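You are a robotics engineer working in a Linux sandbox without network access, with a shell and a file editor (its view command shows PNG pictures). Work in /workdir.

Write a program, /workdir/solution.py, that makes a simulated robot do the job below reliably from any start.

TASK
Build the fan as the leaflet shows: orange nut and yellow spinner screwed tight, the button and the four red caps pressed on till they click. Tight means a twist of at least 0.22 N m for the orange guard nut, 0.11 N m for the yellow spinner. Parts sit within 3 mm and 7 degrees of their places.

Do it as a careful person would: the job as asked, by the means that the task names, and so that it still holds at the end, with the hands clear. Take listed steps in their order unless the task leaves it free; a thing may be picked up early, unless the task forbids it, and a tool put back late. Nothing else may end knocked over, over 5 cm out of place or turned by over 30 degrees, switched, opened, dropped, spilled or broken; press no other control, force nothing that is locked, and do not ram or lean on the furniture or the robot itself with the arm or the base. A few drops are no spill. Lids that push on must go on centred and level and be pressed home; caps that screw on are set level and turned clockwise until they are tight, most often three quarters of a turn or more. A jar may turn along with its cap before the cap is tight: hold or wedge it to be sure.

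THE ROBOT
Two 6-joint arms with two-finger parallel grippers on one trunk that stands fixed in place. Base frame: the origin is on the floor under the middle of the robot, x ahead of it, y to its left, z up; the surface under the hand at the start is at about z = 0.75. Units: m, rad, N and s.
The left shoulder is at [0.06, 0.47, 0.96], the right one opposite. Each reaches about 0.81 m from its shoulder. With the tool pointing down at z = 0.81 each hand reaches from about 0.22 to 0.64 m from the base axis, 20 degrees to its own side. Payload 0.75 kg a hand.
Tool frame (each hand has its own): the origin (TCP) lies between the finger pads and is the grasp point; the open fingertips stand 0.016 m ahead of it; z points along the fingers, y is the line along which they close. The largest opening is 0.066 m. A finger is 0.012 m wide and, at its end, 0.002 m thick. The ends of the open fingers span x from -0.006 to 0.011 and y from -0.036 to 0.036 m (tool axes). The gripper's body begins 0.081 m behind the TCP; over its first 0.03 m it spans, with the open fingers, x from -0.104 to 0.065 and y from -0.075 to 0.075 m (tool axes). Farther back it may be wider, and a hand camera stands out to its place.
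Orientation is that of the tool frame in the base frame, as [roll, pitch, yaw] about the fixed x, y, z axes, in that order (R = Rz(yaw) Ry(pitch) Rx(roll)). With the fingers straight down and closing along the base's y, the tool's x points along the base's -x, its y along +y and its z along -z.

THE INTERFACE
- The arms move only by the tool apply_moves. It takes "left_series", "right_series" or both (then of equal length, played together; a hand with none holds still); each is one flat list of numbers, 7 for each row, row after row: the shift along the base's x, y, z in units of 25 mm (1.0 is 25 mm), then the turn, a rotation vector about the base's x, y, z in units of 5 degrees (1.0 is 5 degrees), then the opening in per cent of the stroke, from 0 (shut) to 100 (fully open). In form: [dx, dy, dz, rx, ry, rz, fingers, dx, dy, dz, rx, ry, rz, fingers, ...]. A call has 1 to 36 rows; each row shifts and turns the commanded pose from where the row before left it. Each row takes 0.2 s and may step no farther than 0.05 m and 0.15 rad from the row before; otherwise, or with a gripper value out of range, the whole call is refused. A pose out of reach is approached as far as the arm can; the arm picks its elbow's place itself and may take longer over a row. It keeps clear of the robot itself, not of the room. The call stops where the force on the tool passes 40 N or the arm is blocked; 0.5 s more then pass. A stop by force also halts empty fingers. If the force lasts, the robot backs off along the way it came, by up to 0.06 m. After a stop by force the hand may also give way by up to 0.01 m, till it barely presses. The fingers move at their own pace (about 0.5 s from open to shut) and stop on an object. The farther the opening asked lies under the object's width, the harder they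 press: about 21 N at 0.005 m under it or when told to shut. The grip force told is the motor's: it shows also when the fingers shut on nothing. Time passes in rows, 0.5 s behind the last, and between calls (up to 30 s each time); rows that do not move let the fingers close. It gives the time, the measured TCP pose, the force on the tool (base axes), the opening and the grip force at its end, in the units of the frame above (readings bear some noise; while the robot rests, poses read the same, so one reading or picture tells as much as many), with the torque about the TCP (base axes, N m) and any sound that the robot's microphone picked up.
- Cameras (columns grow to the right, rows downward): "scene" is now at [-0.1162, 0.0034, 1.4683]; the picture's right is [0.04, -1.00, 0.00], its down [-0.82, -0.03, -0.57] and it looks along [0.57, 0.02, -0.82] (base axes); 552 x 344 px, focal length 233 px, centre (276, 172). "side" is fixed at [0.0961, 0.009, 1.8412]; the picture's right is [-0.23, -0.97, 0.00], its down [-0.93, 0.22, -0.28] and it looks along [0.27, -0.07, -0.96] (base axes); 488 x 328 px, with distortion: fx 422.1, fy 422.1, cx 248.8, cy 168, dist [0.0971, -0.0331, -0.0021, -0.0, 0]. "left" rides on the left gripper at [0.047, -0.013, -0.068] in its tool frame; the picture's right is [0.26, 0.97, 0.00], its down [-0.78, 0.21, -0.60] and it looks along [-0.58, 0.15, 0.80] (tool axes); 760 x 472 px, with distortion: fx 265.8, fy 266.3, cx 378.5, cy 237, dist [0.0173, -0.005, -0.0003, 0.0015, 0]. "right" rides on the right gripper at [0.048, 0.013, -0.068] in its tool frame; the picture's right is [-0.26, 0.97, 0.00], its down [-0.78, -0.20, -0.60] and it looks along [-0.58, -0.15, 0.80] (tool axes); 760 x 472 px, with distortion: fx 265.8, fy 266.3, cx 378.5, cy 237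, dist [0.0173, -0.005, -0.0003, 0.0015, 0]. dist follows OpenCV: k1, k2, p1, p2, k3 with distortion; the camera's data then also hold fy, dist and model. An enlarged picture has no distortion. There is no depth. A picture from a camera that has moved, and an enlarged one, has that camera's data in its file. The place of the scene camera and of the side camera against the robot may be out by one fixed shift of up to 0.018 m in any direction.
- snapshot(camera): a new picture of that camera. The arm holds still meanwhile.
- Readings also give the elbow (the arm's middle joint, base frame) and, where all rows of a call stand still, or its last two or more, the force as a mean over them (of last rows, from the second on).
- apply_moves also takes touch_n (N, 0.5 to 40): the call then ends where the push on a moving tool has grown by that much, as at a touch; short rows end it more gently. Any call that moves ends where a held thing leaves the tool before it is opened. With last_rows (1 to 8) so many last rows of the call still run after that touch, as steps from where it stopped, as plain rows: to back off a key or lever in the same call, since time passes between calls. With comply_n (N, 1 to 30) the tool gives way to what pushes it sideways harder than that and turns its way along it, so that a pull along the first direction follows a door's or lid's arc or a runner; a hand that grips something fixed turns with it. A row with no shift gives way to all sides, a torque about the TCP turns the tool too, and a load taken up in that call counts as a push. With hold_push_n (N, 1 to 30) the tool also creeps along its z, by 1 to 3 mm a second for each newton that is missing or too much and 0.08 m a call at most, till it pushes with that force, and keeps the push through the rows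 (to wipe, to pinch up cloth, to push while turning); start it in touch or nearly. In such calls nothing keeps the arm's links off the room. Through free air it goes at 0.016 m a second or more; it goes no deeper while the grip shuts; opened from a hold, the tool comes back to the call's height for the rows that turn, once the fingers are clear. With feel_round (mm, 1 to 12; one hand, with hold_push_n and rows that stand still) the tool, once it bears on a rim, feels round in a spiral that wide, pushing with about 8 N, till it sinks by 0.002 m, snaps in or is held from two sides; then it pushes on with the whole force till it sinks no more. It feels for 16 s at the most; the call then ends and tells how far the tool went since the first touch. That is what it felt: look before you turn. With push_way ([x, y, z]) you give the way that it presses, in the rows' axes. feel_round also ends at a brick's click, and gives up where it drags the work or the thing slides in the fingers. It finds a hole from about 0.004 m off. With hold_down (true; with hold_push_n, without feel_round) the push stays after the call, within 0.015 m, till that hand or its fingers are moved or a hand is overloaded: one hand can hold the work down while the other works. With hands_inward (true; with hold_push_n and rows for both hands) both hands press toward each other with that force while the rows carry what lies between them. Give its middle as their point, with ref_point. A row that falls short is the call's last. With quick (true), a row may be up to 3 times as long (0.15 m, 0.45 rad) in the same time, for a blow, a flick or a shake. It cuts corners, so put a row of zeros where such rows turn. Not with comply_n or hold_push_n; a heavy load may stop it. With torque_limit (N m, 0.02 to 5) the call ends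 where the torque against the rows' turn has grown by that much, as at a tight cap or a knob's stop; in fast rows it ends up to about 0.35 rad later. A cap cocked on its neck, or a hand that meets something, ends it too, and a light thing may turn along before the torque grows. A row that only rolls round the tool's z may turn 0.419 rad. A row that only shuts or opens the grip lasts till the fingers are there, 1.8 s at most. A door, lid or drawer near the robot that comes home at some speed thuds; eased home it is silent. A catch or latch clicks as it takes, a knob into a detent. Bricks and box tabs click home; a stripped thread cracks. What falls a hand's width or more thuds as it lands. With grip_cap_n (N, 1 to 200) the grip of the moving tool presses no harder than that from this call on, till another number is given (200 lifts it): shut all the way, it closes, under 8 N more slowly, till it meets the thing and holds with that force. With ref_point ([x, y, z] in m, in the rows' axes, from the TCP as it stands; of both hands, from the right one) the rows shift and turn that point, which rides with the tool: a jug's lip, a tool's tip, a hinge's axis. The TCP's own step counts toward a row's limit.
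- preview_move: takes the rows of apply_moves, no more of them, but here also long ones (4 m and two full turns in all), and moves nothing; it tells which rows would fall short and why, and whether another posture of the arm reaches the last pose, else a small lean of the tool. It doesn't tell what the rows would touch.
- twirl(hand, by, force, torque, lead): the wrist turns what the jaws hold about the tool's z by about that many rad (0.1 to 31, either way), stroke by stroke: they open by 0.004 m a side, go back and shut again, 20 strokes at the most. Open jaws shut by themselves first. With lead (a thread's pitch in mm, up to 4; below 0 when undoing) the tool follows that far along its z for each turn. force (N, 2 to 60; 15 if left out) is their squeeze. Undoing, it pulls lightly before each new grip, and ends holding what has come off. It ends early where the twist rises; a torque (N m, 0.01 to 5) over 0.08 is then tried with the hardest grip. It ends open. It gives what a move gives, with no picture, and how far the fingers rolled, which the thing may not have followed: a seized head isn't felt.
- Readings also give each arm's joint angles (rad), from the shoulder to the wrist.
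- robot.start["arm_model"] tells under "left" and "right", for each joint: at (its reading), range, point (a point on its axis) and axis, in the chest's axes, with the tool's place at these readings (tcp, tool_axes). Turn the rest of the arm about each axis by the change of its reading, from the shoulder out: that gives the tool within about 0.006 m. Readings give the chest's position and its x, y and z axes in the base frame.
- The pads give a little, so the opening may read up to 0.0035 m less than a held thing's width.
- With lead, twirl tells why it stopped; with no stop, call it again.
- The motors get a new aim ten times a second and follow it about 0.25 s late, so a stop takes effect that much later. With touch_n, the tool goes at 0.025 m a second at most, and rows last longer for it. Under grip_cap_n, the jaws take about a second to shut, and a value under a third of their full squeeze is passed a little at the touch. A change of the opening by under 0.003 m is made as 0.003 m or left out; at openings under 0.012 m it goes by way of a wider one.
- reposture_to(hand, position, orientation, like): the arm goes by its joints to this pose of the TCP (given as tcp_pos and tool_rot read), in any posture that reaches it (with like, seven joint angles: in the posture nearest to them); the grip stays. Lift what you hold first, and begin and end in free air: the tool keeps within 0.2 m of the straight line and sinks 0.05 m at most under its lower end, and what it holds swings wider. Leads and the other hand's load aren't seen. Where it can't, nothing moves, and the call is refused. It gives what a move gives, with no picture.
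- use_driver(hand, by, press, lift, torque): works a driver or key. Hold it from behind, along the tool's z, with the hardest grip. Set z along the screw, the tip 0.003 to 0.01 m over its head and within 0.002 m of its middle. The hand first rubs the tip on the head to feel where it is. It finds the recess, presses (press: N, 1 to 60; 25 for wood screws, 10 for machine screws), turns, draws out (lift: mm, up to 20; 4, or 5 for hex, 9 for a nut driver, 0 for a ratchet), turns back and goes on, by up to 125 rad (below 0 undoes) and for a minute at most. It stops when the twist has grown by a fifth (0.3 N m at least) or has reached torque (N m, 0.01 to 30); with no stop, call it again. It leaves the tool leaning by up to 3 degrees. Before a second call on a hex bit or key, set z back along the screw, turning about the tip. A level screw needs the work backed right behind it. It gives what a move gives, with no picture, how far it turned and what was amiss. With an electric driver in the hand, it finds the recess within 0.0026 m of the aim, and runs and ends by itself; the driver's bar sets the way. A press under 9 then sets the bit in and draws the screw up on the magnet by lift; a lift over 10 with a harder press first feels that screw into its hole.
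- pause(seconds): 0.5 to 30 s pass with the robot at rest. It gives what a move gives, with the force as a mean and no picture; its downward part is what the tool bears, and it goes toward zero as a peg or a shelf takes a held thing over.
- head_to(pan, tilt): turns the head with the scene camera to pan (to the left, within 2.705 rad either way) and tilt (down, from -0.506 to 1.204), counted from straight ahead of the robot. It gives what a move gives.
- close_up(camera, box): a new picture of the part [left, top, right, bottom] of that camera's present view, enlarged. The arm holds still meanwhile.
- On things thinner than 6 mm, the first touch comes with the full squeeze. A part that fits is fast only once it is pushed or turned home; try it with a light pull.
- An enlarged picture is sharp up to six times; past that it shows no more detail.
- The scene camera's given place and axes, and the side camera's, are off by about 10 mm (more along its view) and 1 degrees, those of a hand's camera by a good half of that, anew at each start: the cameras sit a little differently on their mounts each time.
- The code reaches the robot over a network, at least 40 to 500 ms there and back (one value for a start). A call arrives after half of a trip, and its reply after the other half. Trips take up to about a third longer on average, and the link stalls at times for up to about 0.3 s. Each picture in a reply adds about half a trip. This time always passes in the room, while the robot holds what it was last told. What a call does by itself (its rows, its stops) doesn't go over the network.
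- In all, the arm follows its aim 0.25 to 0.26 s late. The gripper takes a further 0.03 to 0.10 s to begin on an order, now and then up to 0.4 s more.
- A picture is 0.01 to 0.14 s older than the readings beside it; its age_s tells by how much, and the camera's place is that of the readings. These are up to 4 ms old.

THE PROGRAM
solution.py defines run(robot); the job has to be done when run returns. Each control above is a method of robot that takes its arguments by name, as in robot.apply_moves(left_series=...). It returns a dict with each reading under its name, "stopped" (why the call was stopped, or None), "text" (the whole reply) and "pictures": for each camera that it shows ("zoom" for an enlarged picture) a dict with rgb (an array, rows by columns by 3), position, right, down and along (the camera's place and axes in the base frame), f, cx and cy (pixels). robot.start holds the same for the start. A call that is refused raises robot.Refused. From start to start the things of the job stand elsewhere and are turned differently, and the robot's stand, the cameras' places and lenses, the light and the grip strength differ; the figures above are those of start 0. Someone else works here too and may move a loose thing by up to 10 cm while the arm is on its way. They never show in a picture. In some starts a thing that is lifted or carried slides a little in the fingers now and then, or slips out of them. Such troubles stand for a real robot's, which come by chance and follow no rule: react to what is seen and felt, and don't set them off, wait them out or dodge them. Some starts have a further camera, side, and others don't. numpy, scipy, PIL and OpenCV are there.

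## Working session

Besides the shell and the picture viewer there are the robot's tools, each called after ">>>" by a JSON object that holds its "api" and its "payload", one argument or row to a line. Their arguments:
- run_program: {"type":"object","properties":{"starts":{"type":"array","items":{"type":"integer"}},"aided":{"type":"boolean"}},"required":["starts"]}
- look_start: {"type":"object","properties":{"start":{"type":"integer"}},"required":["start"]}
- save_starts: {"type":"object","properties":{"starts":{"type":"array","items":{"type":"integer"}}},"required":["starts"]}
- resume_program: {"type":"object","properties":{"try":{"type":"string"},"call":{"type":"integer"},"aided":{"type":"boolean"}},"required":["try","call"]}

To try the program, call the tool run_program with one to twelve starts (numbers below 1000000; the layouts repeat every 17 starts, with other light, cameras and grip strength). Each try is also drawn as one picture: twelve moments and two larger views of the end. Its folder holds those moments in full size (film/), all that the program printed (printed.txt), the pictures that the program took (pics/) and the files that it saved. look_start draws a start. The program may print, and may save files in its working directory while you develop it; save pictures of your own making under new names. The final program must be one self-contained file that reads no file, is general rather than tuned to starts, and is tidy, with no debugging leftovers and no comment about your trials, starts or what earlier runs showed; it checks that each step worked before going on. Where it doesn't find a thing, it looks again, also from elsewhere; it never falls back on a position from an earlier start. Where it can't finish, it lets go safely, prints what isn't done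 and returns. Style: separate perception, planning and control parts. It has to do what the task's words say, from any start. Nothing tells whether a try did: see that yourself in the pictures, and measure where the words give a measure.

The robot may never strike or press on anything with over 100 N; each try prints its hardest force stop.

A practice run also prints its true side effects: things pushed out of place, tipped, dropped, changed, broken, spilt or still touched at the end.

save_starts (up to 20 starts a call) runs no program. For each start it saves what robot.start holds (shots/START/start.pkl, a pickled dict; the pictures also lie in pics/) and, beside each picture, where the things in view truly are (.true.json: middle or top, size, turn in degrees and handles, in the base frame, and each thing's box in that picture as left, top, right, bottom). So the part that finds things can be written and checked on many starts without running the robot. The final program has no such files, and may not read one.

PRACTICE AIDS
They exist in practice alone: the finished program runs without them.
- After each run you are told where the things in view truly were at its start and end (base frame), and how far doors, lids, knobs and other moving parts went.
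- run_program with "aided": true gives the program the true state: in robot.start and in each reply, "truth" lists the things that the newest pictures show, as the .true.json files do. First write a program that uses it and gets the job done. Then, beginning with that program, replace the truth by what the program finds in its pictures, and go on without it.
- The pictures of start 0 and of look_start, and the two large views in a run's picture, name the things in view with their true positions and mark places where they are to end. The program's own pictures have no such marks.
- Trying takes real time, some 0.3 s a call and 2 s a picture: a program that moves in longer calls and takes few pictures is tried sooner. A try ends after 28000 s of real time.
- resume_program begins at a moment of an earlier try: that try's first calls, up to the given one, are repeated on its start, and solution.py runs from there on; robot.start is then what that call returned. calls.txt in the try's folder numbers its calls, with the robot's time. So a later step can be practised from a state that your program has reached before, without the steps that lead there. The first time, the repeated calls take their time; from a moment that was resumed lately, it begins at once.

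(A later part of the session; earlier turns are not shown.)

```bash
cd /workdir; cat src/f_search.py src/f_track.py src/f_unseated.py
```

```text
# ======================================================================================
# Perception: searching pictures for parts
# ======================================================================================

CELL = 2.5 * MM             # the grid on which pictures are laid out as seen from above


@dataclass
class Shot:
    """Views taken from one place, the finer ones last."""
    views: list
    camera: np.ndarray      # the camera's pose in the base frame
    tool: np.ndarray        # the pose of the hand that carries the camera
    fingers: list           # that hand's (mesh, pose in the camera) bodies

    def colours(self, points):
        """The colours at a two-dimensional array of points, and whether each point is in sight."""
        points = apply(inverse(self.camera), points)
        rgb, seen = np.zeros(points.shape, np.float32), np.zeros(points.shape[:2], bool)
        for view in self.views:
            pixels = view.project(points)
            inside = view.inside(pixels) & (points[..., 2] > 0)
            rgb[inside], seen = view.colours(pixels)[inside], seen | inside
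        if self.fingers:
            rays = np.ones((*points[::3, ::3].shape[:2], 3))
            rays[..., :2] = points[::3, ::3, :2] / np.maximum(points[::3, ::3, 2:], 1e-4)
            hidden = np.isfinite(first_hits(rays.reshape(-1, 3), self.fingers)[0]).reshape(rays.shape[:2])
            seen &= np.kron(hidden, np.ones((3, 3)))[:seen.shape[0], :seen.shape[1]] == 0
        return rgb, seen

    def bodies(self, parts):
        """What may hide a thing: the fingers and these parts."""
        return self.fingers + [(part.kind.mesh, inverse(self.camera) @ part.place) for part in parts]


def level_grid(centre, half, cell=CELL):
    """A level grid of points around a centre; rows run along y and columns along x."""
    x, y = (cell * np.arange(-int(h / cell), int(h / cell) + 1) for h in half)
    return np.stack([*np.meshgrid(x, y), np.zeros((len(y), len(x)))], -1) + centre


def balanced(wanted, unwanted, strictness=1):
    return (wanted / wanted.sum() - strictness * unwanted / unwanted.sum()).astype(np.float32)


@functools.cache
def stencil_of(kind):
    """A part from above as (height, weights) layers: positive on its paint and negative around it."""
    mesh, middle = kind.mesh, int(kind.radius / CELL) + 6
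    top = np.full((2 * middle + 1,) * 2, -1.0, np.float32)
    fine = cv2.resize(top, None, fx=5, fy=5)
    for face in np.argsort(mesh.centres[:, 2]):
        if mesh.normals[face, 2] > 0.3:
            corners = (mesh.points[mesh.faces[face], :2] / CELL + middle) * 5 + 2
            height = mesh.centres[face, 2] if mesh.paints[face] == kind.paint else -1.0
            cv2.fillPoly(fine, [np.round(corners).astype(np.int32)], height)
    top = fine[2::5, 2::5]
    near, far = (cv2.dilate(top, cv2.getStructuringElement(cv2.MORPH_ELLIPSE, (size, size))) for size in (5, 11))
    weights = balanced(top >= 0, (near < 0) & (far >= 0), 2 if kind.paint == DARK else 1)
    heights = np.where(top >= 0, top, far)
    layers = np.where(weights != 0, np.floor(heights / (30 * MM)), -1)
    return [(float(np.median(heights[layers == k])), weights * (layers == k)) for k in np.unique(layers) if k >= 0]


def best_places(shot, stencil, paint, yaws, centre, half, cell=CELL):
    """Where a stencil matches a shot best, as (score, pose) pairs with the best first."""
    border = len(stencil[0][1]) // 2
    grid = level_grid(centre, np.add(half, (border + 0.5) * cell), cell)
    maps = []
    for height, _ in stencil:
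        rgb, seen = shot.colours(grid + height * UP)
        if paint == DARK and seen.any():
            rgb *= max(1.0, MAT_COLOUR.max() / (np.median(rgb[seen].max(-1)) + 1))
        maps.append((likeness(rgb, paint) * seen).astype(np.float32))
    scores = []
    for yaw in yaws:
        turn = cv2.getRotationMatrix2D((border, border), -yaw / DEG, 1)
        scores.append(sum(cv2.matchTemplate(picture, cv2.warpAffine(weights, turn, weights.shape), cv2.TM_CCORR)
                          for picture, (_, weights) in zip(maps, stencil)))
    best, which = np.max(scores, 0), np.argmax(scores, 0)
    rows, columns = np.nonzero((best == cv2.dilate(best, np.ones((7, 7)))) & (best > 0.1))
    found = [(float(best[r, c]), pose(grid[r + border, c + border], rot_z(yaws[which[r, c]])))
             for r, c in zip(rows, columns)]
    return sorted(found, key=lambda pair: -pair[0])


def search(shot, kind, centre, half, yaws=None):
    """The places in a level rectangle where an upright part seems to stand."""
    if yaws is None:
        yaws = np.arange(0, kind.period, 8 * MM / kind.radius) if kind.period else [0.0]
    return best_places(shot, stencil_of(kind), kind.paint, yaws, centre, half)


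def find_board(shot):
    """The board's pose: a rectangle with no bare wood in it and bare wood all round it."""
    cell, band = 5 * MM, 30 * MM
    outside = (np.abs(level_grid(np.zeros(3), [BOARD_HALF[1] + 3 * band] * 2, cell)[..., :2]) - BOARD_HALF).max(-1)
    weights = balanced((outside > 0) & (outside < band), (outside <= 0) & (outside > -band))
    found = best_places(shot, [(0.0, weights)], WOOD, np.arange(-16, 16.5) * DEG, WORK_PLACE, (0.2, 0.3), cell)
    return found[0][1] if found and found[0][0] > 0.3 else None


def white_balance(shot, centre, half, parts=()):
    """The gains that give the bare mat in a level rectangle its true colour."""
    grid = level_grid(centre, half, 2 * CELL)
    rgb, bare = shot.colours(grid)
    for part in parts:
        bare &= np.linalg.norm(grid[..., :2] - part.place[:2, 3], axis=-1) > part.kind.radius + 20 * MM
    return MAT_COLOUR / np.median(rgb[bare], 0) if bare.sum() > 100 else np.ones(3)


def measure_with(shot, kind, guess, others, cover, reach):
    """Fits a part near a guess that has this covariance. All is in the base frame."""
    near = [part for part in others if length((part.place - guess)[:3, 3]) < part.kind.radius + kind.radius + 0.12]
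    prior = Fit(guess, cover, 0.0, 0).moved(inverse(shot.camera))
    return fit_shape(shot.views, kind.mesh, prior.place, prior.cover, shot.bodies(near), reach).moved(shot.camera)


def measure(shot, kind, guess, others, shift, turn, reach=4 * MM, axes=np.eye(3)):
    """Fits a part near a guess that is good to a shift and a turn in these axes."""
    return measure_with(shot, kind, guess, others, spread(shift, turn, axes), reach)

# ======================================================================================
# Perception: finding the parts and the fan
# ======================================================================================

LEAST_SCORE = {FOOT: 0.35, REAR: 0.2, FRONT: 0.13, GUARDS: 0.13, PROPELLER: 0.45, NUT: 0.22, SPINNER: 0.35,
               BUTTON: 0.25, CAP: 0.35}
LEAST_SHARE = 0.4
LEVEL = np.array([0.4, 0.4, 5]) * DEG       # how far a part that stands on the board may be turned from a guess


def lying_pose(kind):
    """A part on its side over the origin, its top towards x."""
    return pose([-kind.height / 2, 0, kind.radius], rot_y(np.pi / 2))


def middle_of(kind, place):
    return apply(place, kind.height / 2 * UP)


def is_near(kind, place, other, turn):
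    """Whether two poses of a part are the same, but for the errors of measuring and for this much of a turn."""
    turned = length(difference(place, other)[3:]) if kind.period else angle_between(place[:3, 2], other[:3, 2])
    return length(middle_of(kind, place) - middle_of(kind, other)) < 10 * MM and turned < turn


def settled(kind, place):
    """Where a part ends up on the board once it is let go at a pose just over it."""
    if tilt_of(place) < 1:
        return lifted(righted(place), BOARD_TOP - place[2, 3])
    return pose(np.r_[middle_of(kind, place)[:2], BOARD_TOP], rot_z(heading(place[:3, 2]))) @ lying_pose(kind)


def end_for_end(kind, place):
    return place @ pose(kind.height * UP, rot_y(np.pi))


def stances(kind, point, world):
    """The ways in which a small part may rest over a point, likeliest first, as (pose, doubt of the turn) pairs."""
    beyond, doubt = world.beyond_board(point), 6 * MM
    if beyond < doubt:
        yield pose(np.r_[point[:2], BOARD_TOP]), LEVEL * [1, 1, 0.01]
    if beyond > kind.radius - doubt:
        yield pose(np.r_[point[:2], TABLE_TOP]), LEVEL * [1, 1, 0.01]
    if -doubt < beyond < kind.radius + doubt:
        outwards = unit([world.beyond_board(point + 1e-3 * axis) - beyond for axis in np.eye(3)])
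        slope = np.arcsin((BOARD_TOP - TABLE_TOP) / (1.4 * kind.radius))
        leaning = pose(rotation=rot(np.cross(UP, outwards) * slope))
        middle = np.r_[point[:2], TABLE_TOP + kind.radius * np.sin(slope) + kind.height / 2 * np.cos(slope)]
        yield shifted(leaning, middle - middle_of(kind, leaning)), np.array([10, 10, 0.05]) * DEG
    for yaw in np.arange(12) * 30 * DEG:
        yield pose(np.r_[point[:2], world.floor(point)], rot_z(yaw)) @ lying_pose(kind), np.array([2, 2, 15]) * DEG


def settle_small(shot, kind, point, world, others):
    """Fits a small part that was seen over a point, whichever way it rests."""
    best = None
    for rank, (guess, turn) in enumerate(stances(kind, point, world)):
        fit = measure(shot, kind, guess, others, np.array([5, 5, 1]) * MM, turn, 5 * MM)
        fit.share -= 0.04 * (tilt_of(guess) > 1)
        if best is None or fit.share > best.share + 0.02:
            best = fit
        if best.share > 0.93 and rank == 0:
            break
    return best


def hole_contrast(shot, kind, place, height):
    """How much the middle of one end of a knob stands out from the ring around it. A bright one may be a gleam."""
    rings = [np.c_[circle(radius, 16), np.full(16, height)] for radius in (1 * MM, 2.2 * MM, 5 * MM, 6 * MM)]
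    rgb = shot.colours(apply(place, np.array(rings)))[0]
    darker = np.log(np.median(rgb[2:].sum(-1)) + 20) - np.log(rgb[:2].sum(-1) + 20)
    return float(np.maximum(darker, -0.4 * darker).mean())


def right_way_round(shot, kind, place):
    """Turns a knob's pose end for end if the end that faces the camera shows that it is the other one."""
    facing_share = unit(shot.camera[:3, 3] - middle_of(kind, place)) @ place[:3, 2]
    if kind is NUT or abs(facing_share) < 0.3:
        return place
    top_shows = facing_share > 0
    holed = hole_contrast(shot, kind, place, kind.height * top_shows) > 0.2
    return end_for_end(kind, place) if holed == top_shows else place


def fit_candidate(shot, kind, place, world, others):
    """Fits a part at a place that a search has turned up."""
    if kind in SMALL:
        return settle_small(shot, kind, place[:3, 3], world, others)
    astride = world.beyond_board(place[:3, 3]) > -kind.radius and kind is not FOOT
    shift, turn = np.array([5, 5, 3 if astride else 1]) * MM, 4 * DEG if astride else LEVEL
    return measure(shot, kind, place, others, shift, turn, 7 * MM)


def refit(shot, world, part):
    """The best fit for a loose part that should be near its known place; None if nothing like it shows there."""
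    kind, others = part.kind, world.without(part).parts
    point = middle_of(kind, part.place)
    floor = np.r_[point[:2], world.floor(point)]
    yaws = heading(part.place[:3, 0]) + np.arange(-3, 4) * 4 * DEG if kind.period else None
    found = [place for score, place in search(shot, kind, floor, (0.025, 0.025), yaws) if score > LEAST_SCORE[kind]]
    if kind in SMALL:
        found = sorted(found, key=lambda place: length(place[:2, 3] - point[:2])) + [pose(floor)]
    fits = [fit_candidate(shot, kind, place, world, others) for place in found[:1] if not world.is_astray(part)]
    if not fits or fits[0].share < 0.9:
        fits.append(measure(shot, kind, part.place, others, 4 * MM, 5 * DEG, 6 * MM))
        fits[-1].share -= 0.05
    best = max(fits, key=lambda fit: fit.share)
    return best if best.share > LEAST_SHARE + 0.15 * (kind in SMALL) else None


def refind(shot, world, part):
    """The present pose of a loose part, turned like its known one where it looks the same; None if it is gone."""
    fit, kind = refit(shot, world, part), part.kind
    if fit is None or kind not in SMALL:
        return fit and fit.place
    place = fit.place if fit.place[:3, 2] @ part.place[:3, 2] > -0.7 else end_for_end(kind, fit.place)
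    if not part.inspected or not is_near(kind, place, part.place, 30 * DEG):
        place = right_way_round(shot, kind, place)
    return pose(place[:3, 3], rot_between(part.place[:3, 2], place[:3, 2]) @ part.place[:3, :3])


def still_there(shot, world, part):
    fit = measure(shot, part.kind, part.place, world.without(part).parts, 1.5 * MM, 1 * DEG, 4 * MM)
    return fit.share > (0.7 if part.kind in SMALL else 0.35 if part.kind is FRONT else 0.5)


def accounted_for(shot, kind, place, parts):
    """Whether what was found at a place lies within one of these parts, or in line with one as the camera sees it."""
    eye, point = shot.camera[:3, 3], middle_of(kind, place)
    for part in parts:
        middle = middle_of(part.kind, part.place)
        if part.kind is not FOOT and length(middle - point) < 0.7 * max(part.kind.radius, kind.radius) + 6 * MM:
            return True
        if part.kind.paint == kind.paint and length(np.cross(middle - eye, unit(point - eye))) < part.kind.radius + 5 * MM:
            return True
    ray = apply(inverse(shot.camera), point)
    return bool(first_hits(ray[None] / ray[2], shot.bodies(parts))[0][0] < ray[2]) and kind in SMALL


def missing_kinds(world):
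    return [kind for kind in (REAR, PROPELLER, FRONT, NUT, SPINNER, CAP, BUTTON)
            for _ in range(sum(s.kind is kind for s in world.steps_left) - sum(p.kind is kind for p in world.loose))]


def is_other_guard(shot, world, kind, fit):
    """Whether a fit of one guard is rather a view of the other one."""
    other = {REAR: FRONT, FRONT: REAR}.get(kind)
    rival = other and refit(shot, world, Part(other, settled(other, fit.place)))
    return bool(rival) and rival.share > fit.share + 0.05


def find_missing(shot, world, kinds, least=0.5):
    """Adds to the world whichever of its missing parts of these kinds the shot shows."""
    for kind in kinds:
        for score, place in search(shot, kind, world.board[:3, 3], BOARD_HALF + [0.07, 0.14]):
            if kind not in missing_kinds(world) or score < LEAST_SCORE[kind]:
                break
            if not accounted_for(shot, kind, place, world.parts):
                fit = fit_candidate(shot, kind, place, world, world.parts)
                if fit.share > (0.3 if kind is FRONT else least) and not is_other_guard(shot, world, kind, fit):
                    world.loose.append(Part(kind, fit.place))


def as_one(parts):
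    """Parts as one kind, in the frame of the first."""
    frame = inverse(parts[0].place)
    return Kind("group", joined(*((part.kind.mesh, frame @ part.place) for part in parts)), parts[0].kind.paint)


def lug_turn(shot, place, others):
    """The turn about its axis that brings the rear guard's lugs to where a shot shows them."""
    angles = np.arange(720) * 0.5 * DEG
    points = apply(place, np.array([[radius * MM * level(a) + 41 * MM * UP for a in angles] for radius in (96, 99, 102)]))
    rgb, seen = shot.colours(points)
    rays = apply(inverse(shot.camera), points).reshape(-1, 3)
    bodies = shot.bodies([Part(DRUM, place), *others])
    seen &= np.isinf(first_hits(rays / rays[:, 2:], bodies)[0]).reshape(seen.shape)
    votes = (np.minimum(3 * likeness(rgb, GREEN) + likeness(rgb, RED) - 1, 1) * seen).sum(0)
    turns = angles[:180] - np.pi / 4
    off_lug = np.abs((angles - turns[:, None]) % (np.pi / 2) - PIN_ANGLES[0])
    return turns[np.argmax(shortfall(off_lug, 7 * DEG) @ votes - 15 * np.abs(turns))]


def track_fan(shot, world, within, load=()):
    """Brings the fan's pose up to date, which may be this far off. Tells whether the fan was found."""
    anchor = world.on_fan(REAR) or world.foot
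    kind = GUARDS if world.on_fan(FRONT) else anchor.kind
    others = [part for part in (*world.parts, *load) if part is not anchor and (kind, part.kind) != (GUARDS, FRONT)]
    guess = righted(anchor.place)
    guess[2, 3] = BOARD_TOP + (anchor.kind is REAR) * STEPS[1].home[2, 3]
    shift, turn, reach, least = np.array([3, 3, 1]) * MM, LEVEL, 3 * MM, LEAST_SHARE
    if within > 5 * MM:
        turns = min(kind.period / 2, 12 * within)
        found = search(shot, kind, guess[:3, 3], (within, within), heading(guess[:3, 0]) + np.arange(-turns, turns, 0.06))
        if not found or found[0][0] < 0.5 * LEAST_SCORE[kind]:
            return False
        guess, reach = found[0][1], 6 * MM
        moved = guess @ inverse(anchor.place)
        others = [Part(part.kind, moved @ part.place) if part in world.fan else part for part in others]
    elif any(part.kind in (REAR, FRONT) for part in load):
        shift, turn, reach, least = np.array([1, 1, 0.7]) * MM, 0.5 * DEG, 2 * MM, 0.25
    shape = as_one([anchor, world.on_fan(FRONT)]) if kind is GUARDS else kind
    fit = measure(shot, shape, guess, others, shift, turn, reach)
    yaw = lug_turn(shot, fit.place, [*world.loose, *load]) if anchor.kind is REAR else 0
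    if abs(yaw) > 1 * DEG:
        turned = fit.place @ pose(rotation=rot_z(yaw))
        others = [Part(part.kind, turned @ inverse(guess) @ part.place) if part.kind is CAP and part in world.fan else part
                  for part in others]
        fit = max(fit, measure(shot, shape, turned, others, shift, turn, reach), key=lambda fit: fit.share)
    if fit.share < least or fit.share * fit.count < 16:
        return False
    world.move_fan(fit.place @ inverse(anchor.place))
    return True


def locate_fan(shot, world, load=()):
    """Tracks the fan in ever wider bounds, in case it has been moved."""
    return any(track_fan(shot, world, within, load) for within in (4 * MM, 25 * MM, 125 * MM))


def seated_pose(shot, world, step, guess):
    """The pose of a part that has been let go over its seat; None if it does not show there."""
    play = 0.6 if step.kind in SMALL else 2
    shift, turn, best = np.array([play, play, 4]) * MM, np.array([2, 2, 3]) * DEG, None
    for yaw in np.arange(0, 90, 6) * DEG if step.kind is PROPELLER else [0.0]:
        fit = measure(shot, step.kind, guess @ pose(rotation=rot_z(yaw)), world.parts, shift, turn, 4 * MM)
        best = fit if best is None or fit.share > best.share else best
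        if best.share > 0.8:
            break
    return best.place if best.share > LEAST_SHARE else None


def is_seated(step, error):
    """Whether a part with this pose in the frame of its home is on its seat, though perhaps not yet fastened."""
    tilt, turn = (7 * DEG, np.inf) if step.kind in SMALL or step.kind is PROPELLER else (2.2 * DEG, 4 * DEG)
    return (length(error[:2, 3]) < 3.5 * MM and error[2, 3] < step.rest + 3.5 * MM and tilt_of(error) < tilt
            and abs(heading(error[:3, 0])) < turn)


def held_pose(shot, kind, held, others):
    """A held part's pose in the tool frame; None if it does not show. It may have drooped or slid in the fingers."""
    shift, turn = np.array([3, 0.4, 3]) * MM, np.array([1, 5, 2]) * DEG
    if kind is REAR:
        shift, turn = np.array([5, 2, 8]) * MM, np.array([6, 6, 3]) * DEG
    best = None
    for scale in (1, 3):
        fit = measure(shot, kind, shot.tool @ held, others, scale * shift, scale * turn, scale * 4 * MM, shot.tool[:3, :3])
        best = fit if best is None or fit.share > best.share + 0.03 else best
        if best.share > 0.85:
            break
    return inverse(shot.tool) @ best.place if best.share > LEAST_SHARE else None

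# ======================================================================================
# Perception: finding a part that has fallen onto something
# ======================================================================================

VOXEL = 5 * MM


def paint_votes(shot, paint, points, parts):
    """How much each of an array of points shows a paint that these known parts do not account for."""
    view, flat = shot.views[0], points.reshape(-1, points.shape[-2], 3)
    known = np.zeros(view.rgb.shape[:2], np.uint8)
    for part in parts:
        mesh = part.kind.mesh
        quads = apply(inverse(shot.camera) @ part.place, mesh.points)[mesh.faces[mesh.paints == paint]]
        for quad in view.project(quads[quads[..., 2].min(1) > 0.02]):
            cv2.fillConvexPoly(known, np.round(quad).astype(np.int32), 1)
    pixels = view.project(apply(inverse(shot.camera), flat)).astype(np.float32)
    known = cv2.remap(cv2.dilate(known, np.ones((3, 3))), pixels, None, cv2.INTER_NEAREST)
    rgb, seen = shot.colours(flat)
    return (likeness(rgb, paint) * seen * (known == 0)).reshape(points.shape[:-1])


def attitudes(kind, steepest, spacing):
    """Rotations, about evenly spaced, that lean a part by up to an angle."""
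    leans = [level(way) * lean for lean in np.arange(0, steepest + 1e-6, spacing)
             for way in np.linspace(0, 2 * np.pi, max(1, round(2 * np.pi * np.sin(lean) / spacing)), endpoint=False)]
    return [rot(lean) @ rot_z(yaw) for lean in leans for yaw in np.arange(0, kind.period or 0.1, 15 * DEG)]


def stray_places(shots, world, kind, centre):
    """Poses, likeliest first, at which several shots agree on a part somewhere over the table."""
    half = np.array([0.3, 0.6]) if kind in SMALL else np.full(2, 0.2 + kind.radius / 2)
    layer = level_grid(np.r_[centre[:2], TABLE_TOP], half, VOXEL)
    points = layer + np.arange(56)[:, None, None, None] * VOXEL * UP
    votes = sum(paint_votes(shot, kind.paint, points, world.parts) for shot in shots)
    votes *= apply(inverse(world.board), layer)[..., 0] < BOARD_HALF[0] + 0.03
    spectrum, cloud, found = fft.rfftn(votes.astype(np.float32)), cloud_of(kind.mesh), []
    for rotation in [np.eye(3)] if kind in SMALL else attitudes(kind, 60 * DEG, 12 * DEG):
        shape = np.zeros(votes.shape, np.float32)
        np.add.at(shape, tuple(np.round(cloud @ rotation.T / VOXEL).astype(int).T[::-1]), 1 / len(cloud))
        scores = fft.irfftn(spectrum * fft.rfftn(shape).conj(), votes.shape)
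        for _ in range(3 if kind in SMALL else 1):
            best = np.unravel_index(np.argmax(scores), scores.shape)
            found.append((float(scores[best]), pose(points[best], rotation)))
            scores[tuple(slice(max(0, k - 8), k + 9) for k in best)] = 0
    return [place for score, place in sorted(found, key=lambda pair: -pair[0]) if score > 0.6]


def all_ways_round(kind, middle):
    return [pose(middle - kind.height / 2 * turn[:, 2], turn) for turn in attitudes(kind, 90 * DEG, 30 * DEG)]


def fit_stray(shots, world, kind, guesses):
    """The pose near one of several guesses that all shots bear out best; None if none of them shows the part."""
    best, best_share = None, 0.35 if kind is FRONT else 0.5
    for place in guesses:
        cover, fits = spread(5 * MM, 15 * DEG), []
        for reach, shot in itertools.product((8 * MM, 3 * MM), shots):
            fit = measure_with(shot, kind, place, world.parts, cover, reach)
            if fit.count > 20:
                place, cover = fit.place, fit.cover + spread(1.5 * MM, 2 * DEG)
            fits.append(fit)
        shares = sorted(fit.share for fit in fits[len(shots):] if fit.count > 20)
        if len(shares) > 1 and np.mean(shares[-3:]) > best_share:
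            best, best_share = place, np.mean(shares[-3:])
    if best is not None and kind in SMALL:
        for shot in shots:
            best = right_way_round(shot, kind, best)
    return best
```

```bash
cd /workdir; ls runs/059_start0; cat dev/tr.py; python dev/tr.py 059_start0 740 800 1 | cut -c1-260
```

```text
calls.txt
film
film.png
log.pkl
pics
printed.txt
solution.py
trace.txt
"""tr.py RUN a b [level]: level 0 = acts only, 1 = skills, 2 = all"""
import sys,re,glob
run=glob.glob(f'/workdir/runs/{sys.argv[1]}*')[0]; a,b=int(sys.argv[2]),int(sys.argv[3]); lv=int(sys.argv[4]) if len(sys.argv)>4 else 1
n=0
for l in open(run+'/trace.txt'):
    m=re.match(r' *(\d+) (.*)',l)
    if m: n=int(m[1]); t=m[2].strip()
    else:
        t=l.strip()
        if lv<2 and 'tilt' in t or t.startswith('board'): continue
    if not a<=n<=b: continue
    t=re.sub(r' +',' ',t).replace('[ ','[').replace(' ]',']').replace('. ',' ').replace('.]',']').replace('-0 ','0 ')
    if lv<2 and re.match(r'(shot|-> True|watch_load|sight_seat|grasp|take|next_transfer|let_go|try_viewpoint|REPLY.*sank and bears.*None|\.hole)',t): continue
    if lv<1 and not re.match(r'(===|PRINT|-> (left|right|no plan)|REFUSED|end|Trace|\w*Error)',t): continue
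    if lv<2:
        t=re.sub(r' moved \[[^\]]*\]$','',t); t=re.sub(r' F \[[^\]]* ([^ \]]+)\]',r' Fz \1',t); t=t.replace('(right hand): ','').replace('(left hand): ','')
    print(n,t[:190])
742 creep left -1.9 miss [1.1 2.8 1.9] turn [-1.4 -7.1 -5.8] Fz 17.3
743 push 10 0.4 {'feel_round': 4.0} moved [1.6 -2.1 -1.7 1 0 -1.4] Fz 13 ['[0.0019, -0.0021, -0.0017]']
746  0.48/116 cap [311.8 -151.6 904.8] tilt 7.1 yaw -115.5 err [1.8 2 -2.2] tilt 67
746  0.14/40 cap [312.1 -154.4 913.4] tilt 15.3 yaw -129.6 err [1.5 2 6] tilt 67
746 -> held [-0.2 2 21.9] [34.5 -4.4 -45.5] o 14.7
746 ->
746  0.70/33 group [362.5 -61 851] tilt 0.2 yaw -163.7
746  0.45/37 group [362.5 -61.2 851] tilt 0.3 yaw -172.7
746 -> False
749 insert cap [0 0 0]
754 creep left -0.5 miss [0.8 -0.3 0.5] turn [0 0.2 0.2] Fz 2.7
756  0.50/138 cap [314.4 -148.2 917.3] tilt 0.6 yaw -119.5 err [1.4 1.9 -2.7] tilt 65
756  0.46/133 cap [313.2 -147.1 917.7] tilt 7.4 yaw -112.7 err [1.1 2.1 -2.4] tilt 65
756 -> held [0 2 22] [33.9 -3.9 -46] o 14.7
756 ->
756  0.59/33 group [362.5 -62 852.3] tilt 0.3 yaw -164.0
759 creep left -0.2 miss [-0.3 -0.2 0.2] turn [0.6 0.4 0.2] Fz 2.5
760 push 10 0.4 {'feel_round': 4.0} moved [-4.9 -8.2 -9.5 0.2 0 4.6] Fz 0.3 ['[-0.0044, -0.0078, -0.0075]']
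763  0.44/98 cap [312.1 -155.8 905.4] tilt 2.6 yaw -116.7 err [1.7 3.4 2.4] tilt 65
763  0.53/109 cap [310.7 -156.7 900.5] tilt 8.4 yaw -107.7 err [1.8 1.8 -2.6] tilt 65
763 -> held [0.3 3.4 21.7] [33 -12.7 -45.1] o 14.7
763 ->
763  0.55/38 group [362.9 -61 852.3] tilt 0.1 yaw -164.8
763  0.40/34 group [362.4 -60.8 852.4] tilt 0.4 yaw -170.3
763 -> False
766 insert cap [0 0 0]
771 creep left -0.1 miss [0.6 0.5 0.1] turn [0.1 0.5 -0.1] Fz 0
773  0.43/125 cap [313.8 -147.5 919.9] tilt 1.7 yaw -120.9 err [0.5 2.5 -2.1] tilt 65
773  0.48/133 cap [315 -148.4 922.2] tilt 12.9 yaw -132.3 err [0.5 3 -0] tilt 65
773 -> held [1.3 1.6 19.6] [33.1 -0.5 -46.8] o 14.7
773 ->
773  0.54/61 group [362.4 -60.2 849.2] tilt 0.3 yaw -163.7
784 creep left 1.0 miss [0.7 1.4 -1] turn [-0.3 0.1 0] Fz 6.8
785 push 10 0.4 {'feel_round': 4.0} moved [-11.1 -6.4 -8 -0.2 0.2 -1.2] Fz 3.8 ['[-0.0111, -0.0064, -0.0078]']
788  0.46/91 cap [303.8 -154.6 901] tilt 2.0 yaw -118.7 err [1.8 3.1 2] tilt 71
788  0.50/103 cap [303 -154.2 901.5] tilt 4.0 yaw -115.6 err [1.4 3.3 2.5] tilt 71
788 -> held [2.4 2.6 16.7] [34.1 -3.9 -45.9] o 14.7
788 ->
788  0.72/69 group [363.1 -60 853.2] tilt 0.8 yaw -162.4
788 -> False
791 insert cap [0 0 0]
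796 creep left -0.0 miss [0.9 -0.4 0] turn [-0.1 0.3 0.1] Fz 3.1
798  0.46/122 cap [317.6 -147.6 921.3] tilt 0.1 yaw -117.0 err [1.6 3.4 2.3] tilt 73
798  0.46/130 cap [315.7 -145.9 921.8] tilt 10.2 yaw -104.3 err [0.9 4.1 2.6] tilt 73
798 -> held [2.2 2.6 16.8] [34.4 -4.3 -45.6] o 14.7
798 ->
798  0.54/33 group [364.9 -60.3 851] tilt 0.3 yaw -164.9
```

```bash
cd /workdir; cat dev/rep.py dev/view.py dev/build.py; ls dev; ls -la runs | head -5; du -sh runs; df -h /workdir
```

```text
"""Replays shots of a run offline."""
exec(open('/workdir/dev/off.py').read())
_w=open('/workdir/dev/wrap.py').read()
exec(_w[_w.index('KINDS ='):_w.index('RESUME =')]); exec(_w[_w.index('def load_world'):_w.index('def dump_lens')]); exec(_w[_w.index('def load_job'):_w.index('def patch')])
class Rb: start={}
class Run:
    def __init__(s,name):
        s.dir=glob.glob(f'/workdir/runs/{name}*')[0]; s.L=pickle.load(open(s.dir+'/log.pkl','rb'))
        s.files=[f for f in sorted(glob.glob(s.dir+'/pics/*.png'),key=lambda f:(int(os.path.basename(f).split('_')[0]),f)) if not os.path.basename(f).startswith('000_')]
        s.n0=s.L.get('n0',0)
        if s.n0: s.files=s.files[len(s.files)-sum(len(r['pictures']) if 'pictures' in r else 0 for n,k,r in s.L['calls']):] if 0 else [f for f in s.files if os.path.basename(f).split('_')[0]!=os.path.basename(s.files[0]).split('_')[0]]
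    def index(s,call): return min(range(len(s.L['shots'])),key=lambda i:abs(s.L['shots'][i]['state']['call']-call))
    def pic(s,k):
        f=s.files[k]; d=json.load(open(f[:-4]+'.json')); d['rgb']=cv2.imread(f)[:,:,::-1]; return d
    def shot(s,call):
        d=s.L['shots'][s.index(call)]; j=load_job(Rb,d['state']); lens=j.scene if d['camera']=='scene' else j.arms[d['camera']].lens
        return j,lens.shot([View(s.pic(d['first']+k),lens.gains) for k in range(d['count'])],d['opening'])
    def after(s,call):
        c=s.L['shots'][s.index(call)]['state']['call']
        return load_job(Rb,min([d for d in s.L['states']+[x['state'] for x in s.L['shots']] if d['call']>=c and d is not s.L['shots'][s.index(call)]['state']],key=lambda d:d['call']))
    def truth(s,call):
        for n,k,r in s.L['calls'][:call-s.n0][::-1]:
            if n=='snapshot' and r.get('truth'): return r['truth']
def overlay(shot,parts,v=-1,scale=1,others=()):
    view=shot.views[v]; items=[]
    for p in parts:
        pl=inverse(shot.camera)@p.place; o=outline_of(view,p.kind.mesh,pl,shot.bodies([q for q in [*parts,*others] if q is not p]))
        if len(o.edges)<3: continue
        pts,px,n=o.locate(p.kind.mesh,pl); span=int(np.clip(.6*MM*view.f/np.median(pts[:,2]),2,70)); off,clear=find_edges(o,px,n,span)
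        good=(clear>.3)&(np.abs(off)<3*np.hypot(.35,.07*MM*view.f/pts[:,2])); items+=[(px[good],(0,255,0)),(px[~good],(255,0,255))]
    return draw(view,items,scale)
"""view.py RUN:call[:view[:a|b]] ... ; a = state after"""
exec(open('/workdir/dev/rep.py').read()); ims=[]
for a in sys.argv[1:]:
    a=a.split(':'); r=Run(a[0]); j,shot=r.shot(int(a[1])); w=j if a[-1]=='b' else r.after(int(a[1])); parts=list(w.world.parts)
    if j.load: parts=[p for p in parts if length((p.place-j.load.part.place)[:3,3])>.01]+[j.load.part]
    ims.append(overlay(shot,parts,int(a[2]) if len(a)>2 else -1))
montage(ims,2 if len(ims)>1 else 1)
"""build.py [final] | [stop=EXPR] [resume=RUN:ACT] [extra=FILE]"""
import sys,glob,pickle,base64,zlib,re
o=dict(a.split('=',1) for a in sys.argv[1:] if '=' in a)
s='\n\n\n'.join(open(f).read().strip('\n') for f in sorted(glob.glob('/workdir/src/[a-z]_*.py')))+'\n'
if 'final' not in sys.argv:
    r=None
    if 'resume' in o:
        run,k=o['resume'].split(':'); L=pickle.load(open(glob.glob(f'/workdir/runs/{run}*')[0]+'/log.pkl','rb')); d=L['shots'][int(k[1:])]['state'] if k[0]=='s' else L['states'][int(k)]; r=base64.b64encode(zlib.compress(pickle.dumps(d))).decode(); print('resume at call',d['call'])
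    s+=open('/workdir/dev/wrap.py').read().replace('@RESUME@',repr(r)).replace('@STOP@',repr(o.get('stop')))
    if 'extra' in o: s+=open(o['extra']).read()
compile(s,'solution.py','exec'); open('/workdir/solution.py','w').write(s); print(len(s.split('\n')),'lines')
aims.py
aims2.py
aims3.py
aims4.py
aims5.py
body.py
build.py
c1.py
c2.py
cal16.py
calls.py
ctl0.py
e1.py
e10.py
e2.py
e3.py
e4.py
e5.py
e6.py
e7.py
e8.py
e9.py
foot2.py
fr.py
fr2.py
fr3.py
fr4.py
fr5.py
fr6.py
fr7.py
fr8.py
geo.py
geo1.py
geo2.py
geo3.py
geo4.py
geo5.py
geo6.py
h0.py
h0x.py
kin1.py
kin_old.py
lay.py
lib0.py
mk0.py
mont.py
nudges.py
off.py
p1.py
p10.py
p11.py
p12.py
p13.py
p14.py
p15.py
p16.py
p17.py
p2.py
p3.py
p4.py
p5.py
p6.py
p7.py
p8.py
p9.py
plan1.py
plot.py
rep.py
s1.py
strokes.py
sub.py
t1.py
t2.py
tight.py
tr.py
twist.py
txt.py
v1.py
v2.py
v3.py
view.py
wrap.py
x_body.py
x_feel.py
y1.py
y2.py
total 392
drwxr-xr-x 98 agent agent 4096 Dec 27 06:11 .
drwxr-xr-x  9 agent agent 4096 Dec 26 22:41 ..
drwxr-xr-x  3 agent agent 4096 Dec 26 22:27 002_start11
drwxr-xr-x  4 agent agent 4096 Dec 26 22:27 003_start0
3.8G	runs
Filesystem      Size  Used Avail Use% Mounted on
/dev/vda        252G  5.5G   76G   7% /
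```

```bash
cd /workdir; python dev/tr.py 059_start0 0 745 0 | cut -c1-200 | tail -50; python dev/tr.py 059_start0 690 745 1 | cut -c1-200
```

```text
58 === act 0 cpu 9 wall 115
70 PRINT Setback: the cap is not where it was.
70 === act 1 cpu 14 wall 147
81 === act 2 cpu 17 wall 175
81 -> right button [459.7 -193.4 757.3] tilt 0.1 yaw 0.0 err [4.7 5.6 -0.2] tilt 0 tilt -8 cost 0.2 step 0 (247s)
116 === act 3 cpu 265 wall 1246
118 === act 4 cpu 265 wall 1248
118 -> right spinner [294.5 -165.2 757.1] tilt 0.1 yaw 0.0 err [3.5 2.8 -0.4] tilt 0 tilt 0 cost 0.2 to [469.2 -219.6 757] (6s)
152 === act 5 cpu 271 wall 1282
152 -> right cap [288.4 -145.7 756.6] tilt 89.9 yaw -179.2 err [4.4 2.8 -1.3] tilt 90 tilt -90 cost 19.5 to [322.8 -215.7 765] (3s)
183 === act 6 cpu 277 wall 1314
183 -> right cap [323.3 -215.6 765.2] tilt 88.3 yaw -45.2 err [5.6 4 0.4] tilt 90 tilt -58 cost 7.6 to [370.2 -281.4 759.7] (4s)
214 === act 7 cpu 283 wall 1345
214 -> right foot [554.3 -12 756.4] tilt 0.3 yaw -157.8 err [3.9 5.6 -0.7] tilt 0 tilt 28 cost 1.8 to [359.6 -72.1 757]
230 PRINT Setback: the right arm stopped: stopped in row 2 the held thing left the tool; the commanded pose is now the measured one.
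234 === act 8 cpu 286 wall 1364
239 -> right foot [500.3 -26.4 757.1] tilt 0.2 yaw -155.4 err [3.9 5.3 0.2] tilt 0 tilt 22 cost 0.7 to [359.6 -72.1 757]
268 === act 9 cpu 290 wall 1394
268 -> left rear guard [496.3 316.8 757.5] tilt 0.2 yaw 1.1 err [-3.8 6.7 -0.1] tilt 0 yaw -90.0 tilt 0 cost 0.1 step 1
309 === act 10 cpu 294 wall 1431
310 === act 11 cpu 294 wall 1432
310 -> right nut [575.3 -182.7 757] tilt 0.2 yaw -0.0 err [5.3 7.3 0] tilt 0 tilt 8 cost 0.1 step 2
349 === act 12 cpu 297 wall 1465
440 === act 13 cpu 298 wall 1567
442 === act 14 cpu 299 wall 1569
442 -> right nut [355.8 -66 852.3] tilt 1.3 yaw -171.5 err [2.7 4.1 -2.6] tilt 1 tilt 0 cost 0.0 to [360.3 -67.2 851.9]
465 === act 15 cpu 301 wall 1586
465 -> left propeller [368.9 169.1 756.9] tilt 0.2 yaw -0.8 err [-1.2 4.1 -0.1] tilt 0 tilt 22 cost 0.7 step 3
495 === act 16 cpu 302 wall 1610
496 === act 17 cpu 303 wall 1611
496 -> right spinner [470.3 -219.5 756.2] tilt 0.2 yaw -61.1 err [5.3 5.4 -1.3] tilt 0 tilt 8 cost 0.1 step 4
538 === act 18 cpu 304 wall 1652
634 === act 19 cpu 305 wall 1739
636 === act 20 cpu 306 wall 1741
636 -> right spinner [363.9 -76.7 899.8] tilt 3.5 yaw -175.4 err [2.3 5.1 -2.7] tilt 1 tilt 0 cost 0.0 to [359.2 -70.9 899]
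657 === act 21 cpu 309 wall 1759
657 -> right front guard [478.4 -372.8 758.2] tilt 0.2 yaw 73.8 err [7.3 6.2 1.2] tilt 0 yaw -17.0 tilt 0 cost 0.7 step 5
691 === act 22 cpu 310 wall 1812
692 === act 23 cpu 311 wall 1813
692 -> right cap [370.9 -283.8 758.7] tilt 0.6 yaw -149.0 err [5.9 4.3 1.7] tilt 0 tilt 0 cost 0.0 step 6
691 === act 22 cpu 310 wall 1812
691 height_on_seat front guard
692  0.51/110 rear guard [360.3 -61.8 850.5] tilt 0.2 yaw -164.6 err [3.3 5.3 -1.1] tilt 1 yaw -76.0
692  0.48/103 rear guard [360.3 -61.9 850.5] tilt 0.7 yaw -165.5 err [3 5.2 -1.1] tilt 1 yaw -76.0
692  0.78/189 front guard [359.7 -62.8 892.6] tilt 1.0 yaw -165.0 err [2.2 5.2 -1.4] tilt 1 yaw 14.0
692 -> -0.0000
692 === act 23 cpu 311 wall 1813
692 -> right cap [370.9 -283.8 758.7] tilt 0.6 yaw -149.0 err [5.9 4.3 1.7] tilt 0 tilt 0 cost 0.0 step 6
695 .s 1.00/257 cap [370.3 -283.7 758.1] tilt 0.3 yaw -0.0 err [5.3 4.2 1.1] tilt 0
702 creep left -0.2 miss [1 -0.3 0.2] turn [0 0.1 0.2] Fz 2.1
703 shut 15.0
707  0.96/262 cap [367.9 -283.8 803.5] tilt 0.2 yaw -149.2 err [4.9 4.2 0.5] tilt 1
707 -> held [3.2 0 21.8] [0.3 0.5 -57.3] o 15.0
707 bring_home cap
710  1.00/223 cap [311.2 -149.6 936.7] tilt 0.7 yaw -120.2 err [3.1 3.5 -0.3] tilt 1
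710 -> held [3.2 0 21.8] [0.7 0.6 -57.3] o 15.0
710 ->
710  0.65/163 group [359.5 -62 850.1] tilt 0.5 yaw -164.7
711 insert cap [0 0 0]
718 creep left -1.4 miss [0.5 1 1.4] turn [-0.2 0.1 -0] Fz -0.2
720  1.00/234 cap [311.1 -149.6 916.1] tilt 1.2 yaw -119.9 err [4.1 3.3 0.1] tilt 1
720 -> held [3.3 0.2 21.5] [1.4 0.2 -57.3] o 15.0
720 ->
720  0.60/111 group [359.6 -62.3 850.4] tilt 0.3 yaw -164.7
723 creep left -0.2 miss [0.3 0.2 0.2] turn [-0.2 -0.2 -0.2] Fz 1.7
724 push 10 0.4 {'feel_round': 4.0} moved [0.3 4 -10.2 0.6 -0.6 0.1] Fz 0.7 ['[-0.0019, 0.0011, -0.0079]']
727  0.38/88 cap [309.8 -146.9 902.3] tilt 16.2 yaw -118.2 err [0.9 -0.2 2.9] tilt 29
727  0.51/124 cap [309.2 -146.3 911.6] tilt 38.6 yaw -122.2 err [-1.9 -1.9 10.7] tilt 29
727 -> held [5.9 1.6 7] [36 3.2 -44.4] o 14.7
727 ->
727  0.76/89 group [360 -61.5 849.4] tilt 0.9 yaw -164.5
727 -> False
730 insert cap [0 0 0]
737 creep left 4.6 miss [0.8 -0.4 -4.6] turn [-0.5 0.6 0.3] Fz 19
739  0.45/110 cap [309.8 -150 913.5] tilt 0.9 yaw -119.8 err [2.7 3.1 7.5] tilt 66
739  0.49/111 cap [307.8 -151.4 904.4] tilt 6.9 yaw -113.8 err [1.8 1.2 -1.6] tilt 66
739 -> held [0 1.9 21.8] [34.2 -4.7 -45.7] o 14.7
739 ->
739  0.70/30 group [361 -61.5 851.6] tilt 0.1 yaw -165.3
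739  0.40/31 group [360.7 -61.7 852] tilt 0.0 yaw -174.5
742 creep left -1.9 miss [1.1 2.8 1.9] turn [-1.4 -7.1 -5.8] Fz 17.3
743 push 10 0.4 {'feel_round': 4.0} moved [1.6 -2.1 -1.7 1 0 -1.4] Fz 13 ['[0.0019, -0.0021, -0.0017]']
```

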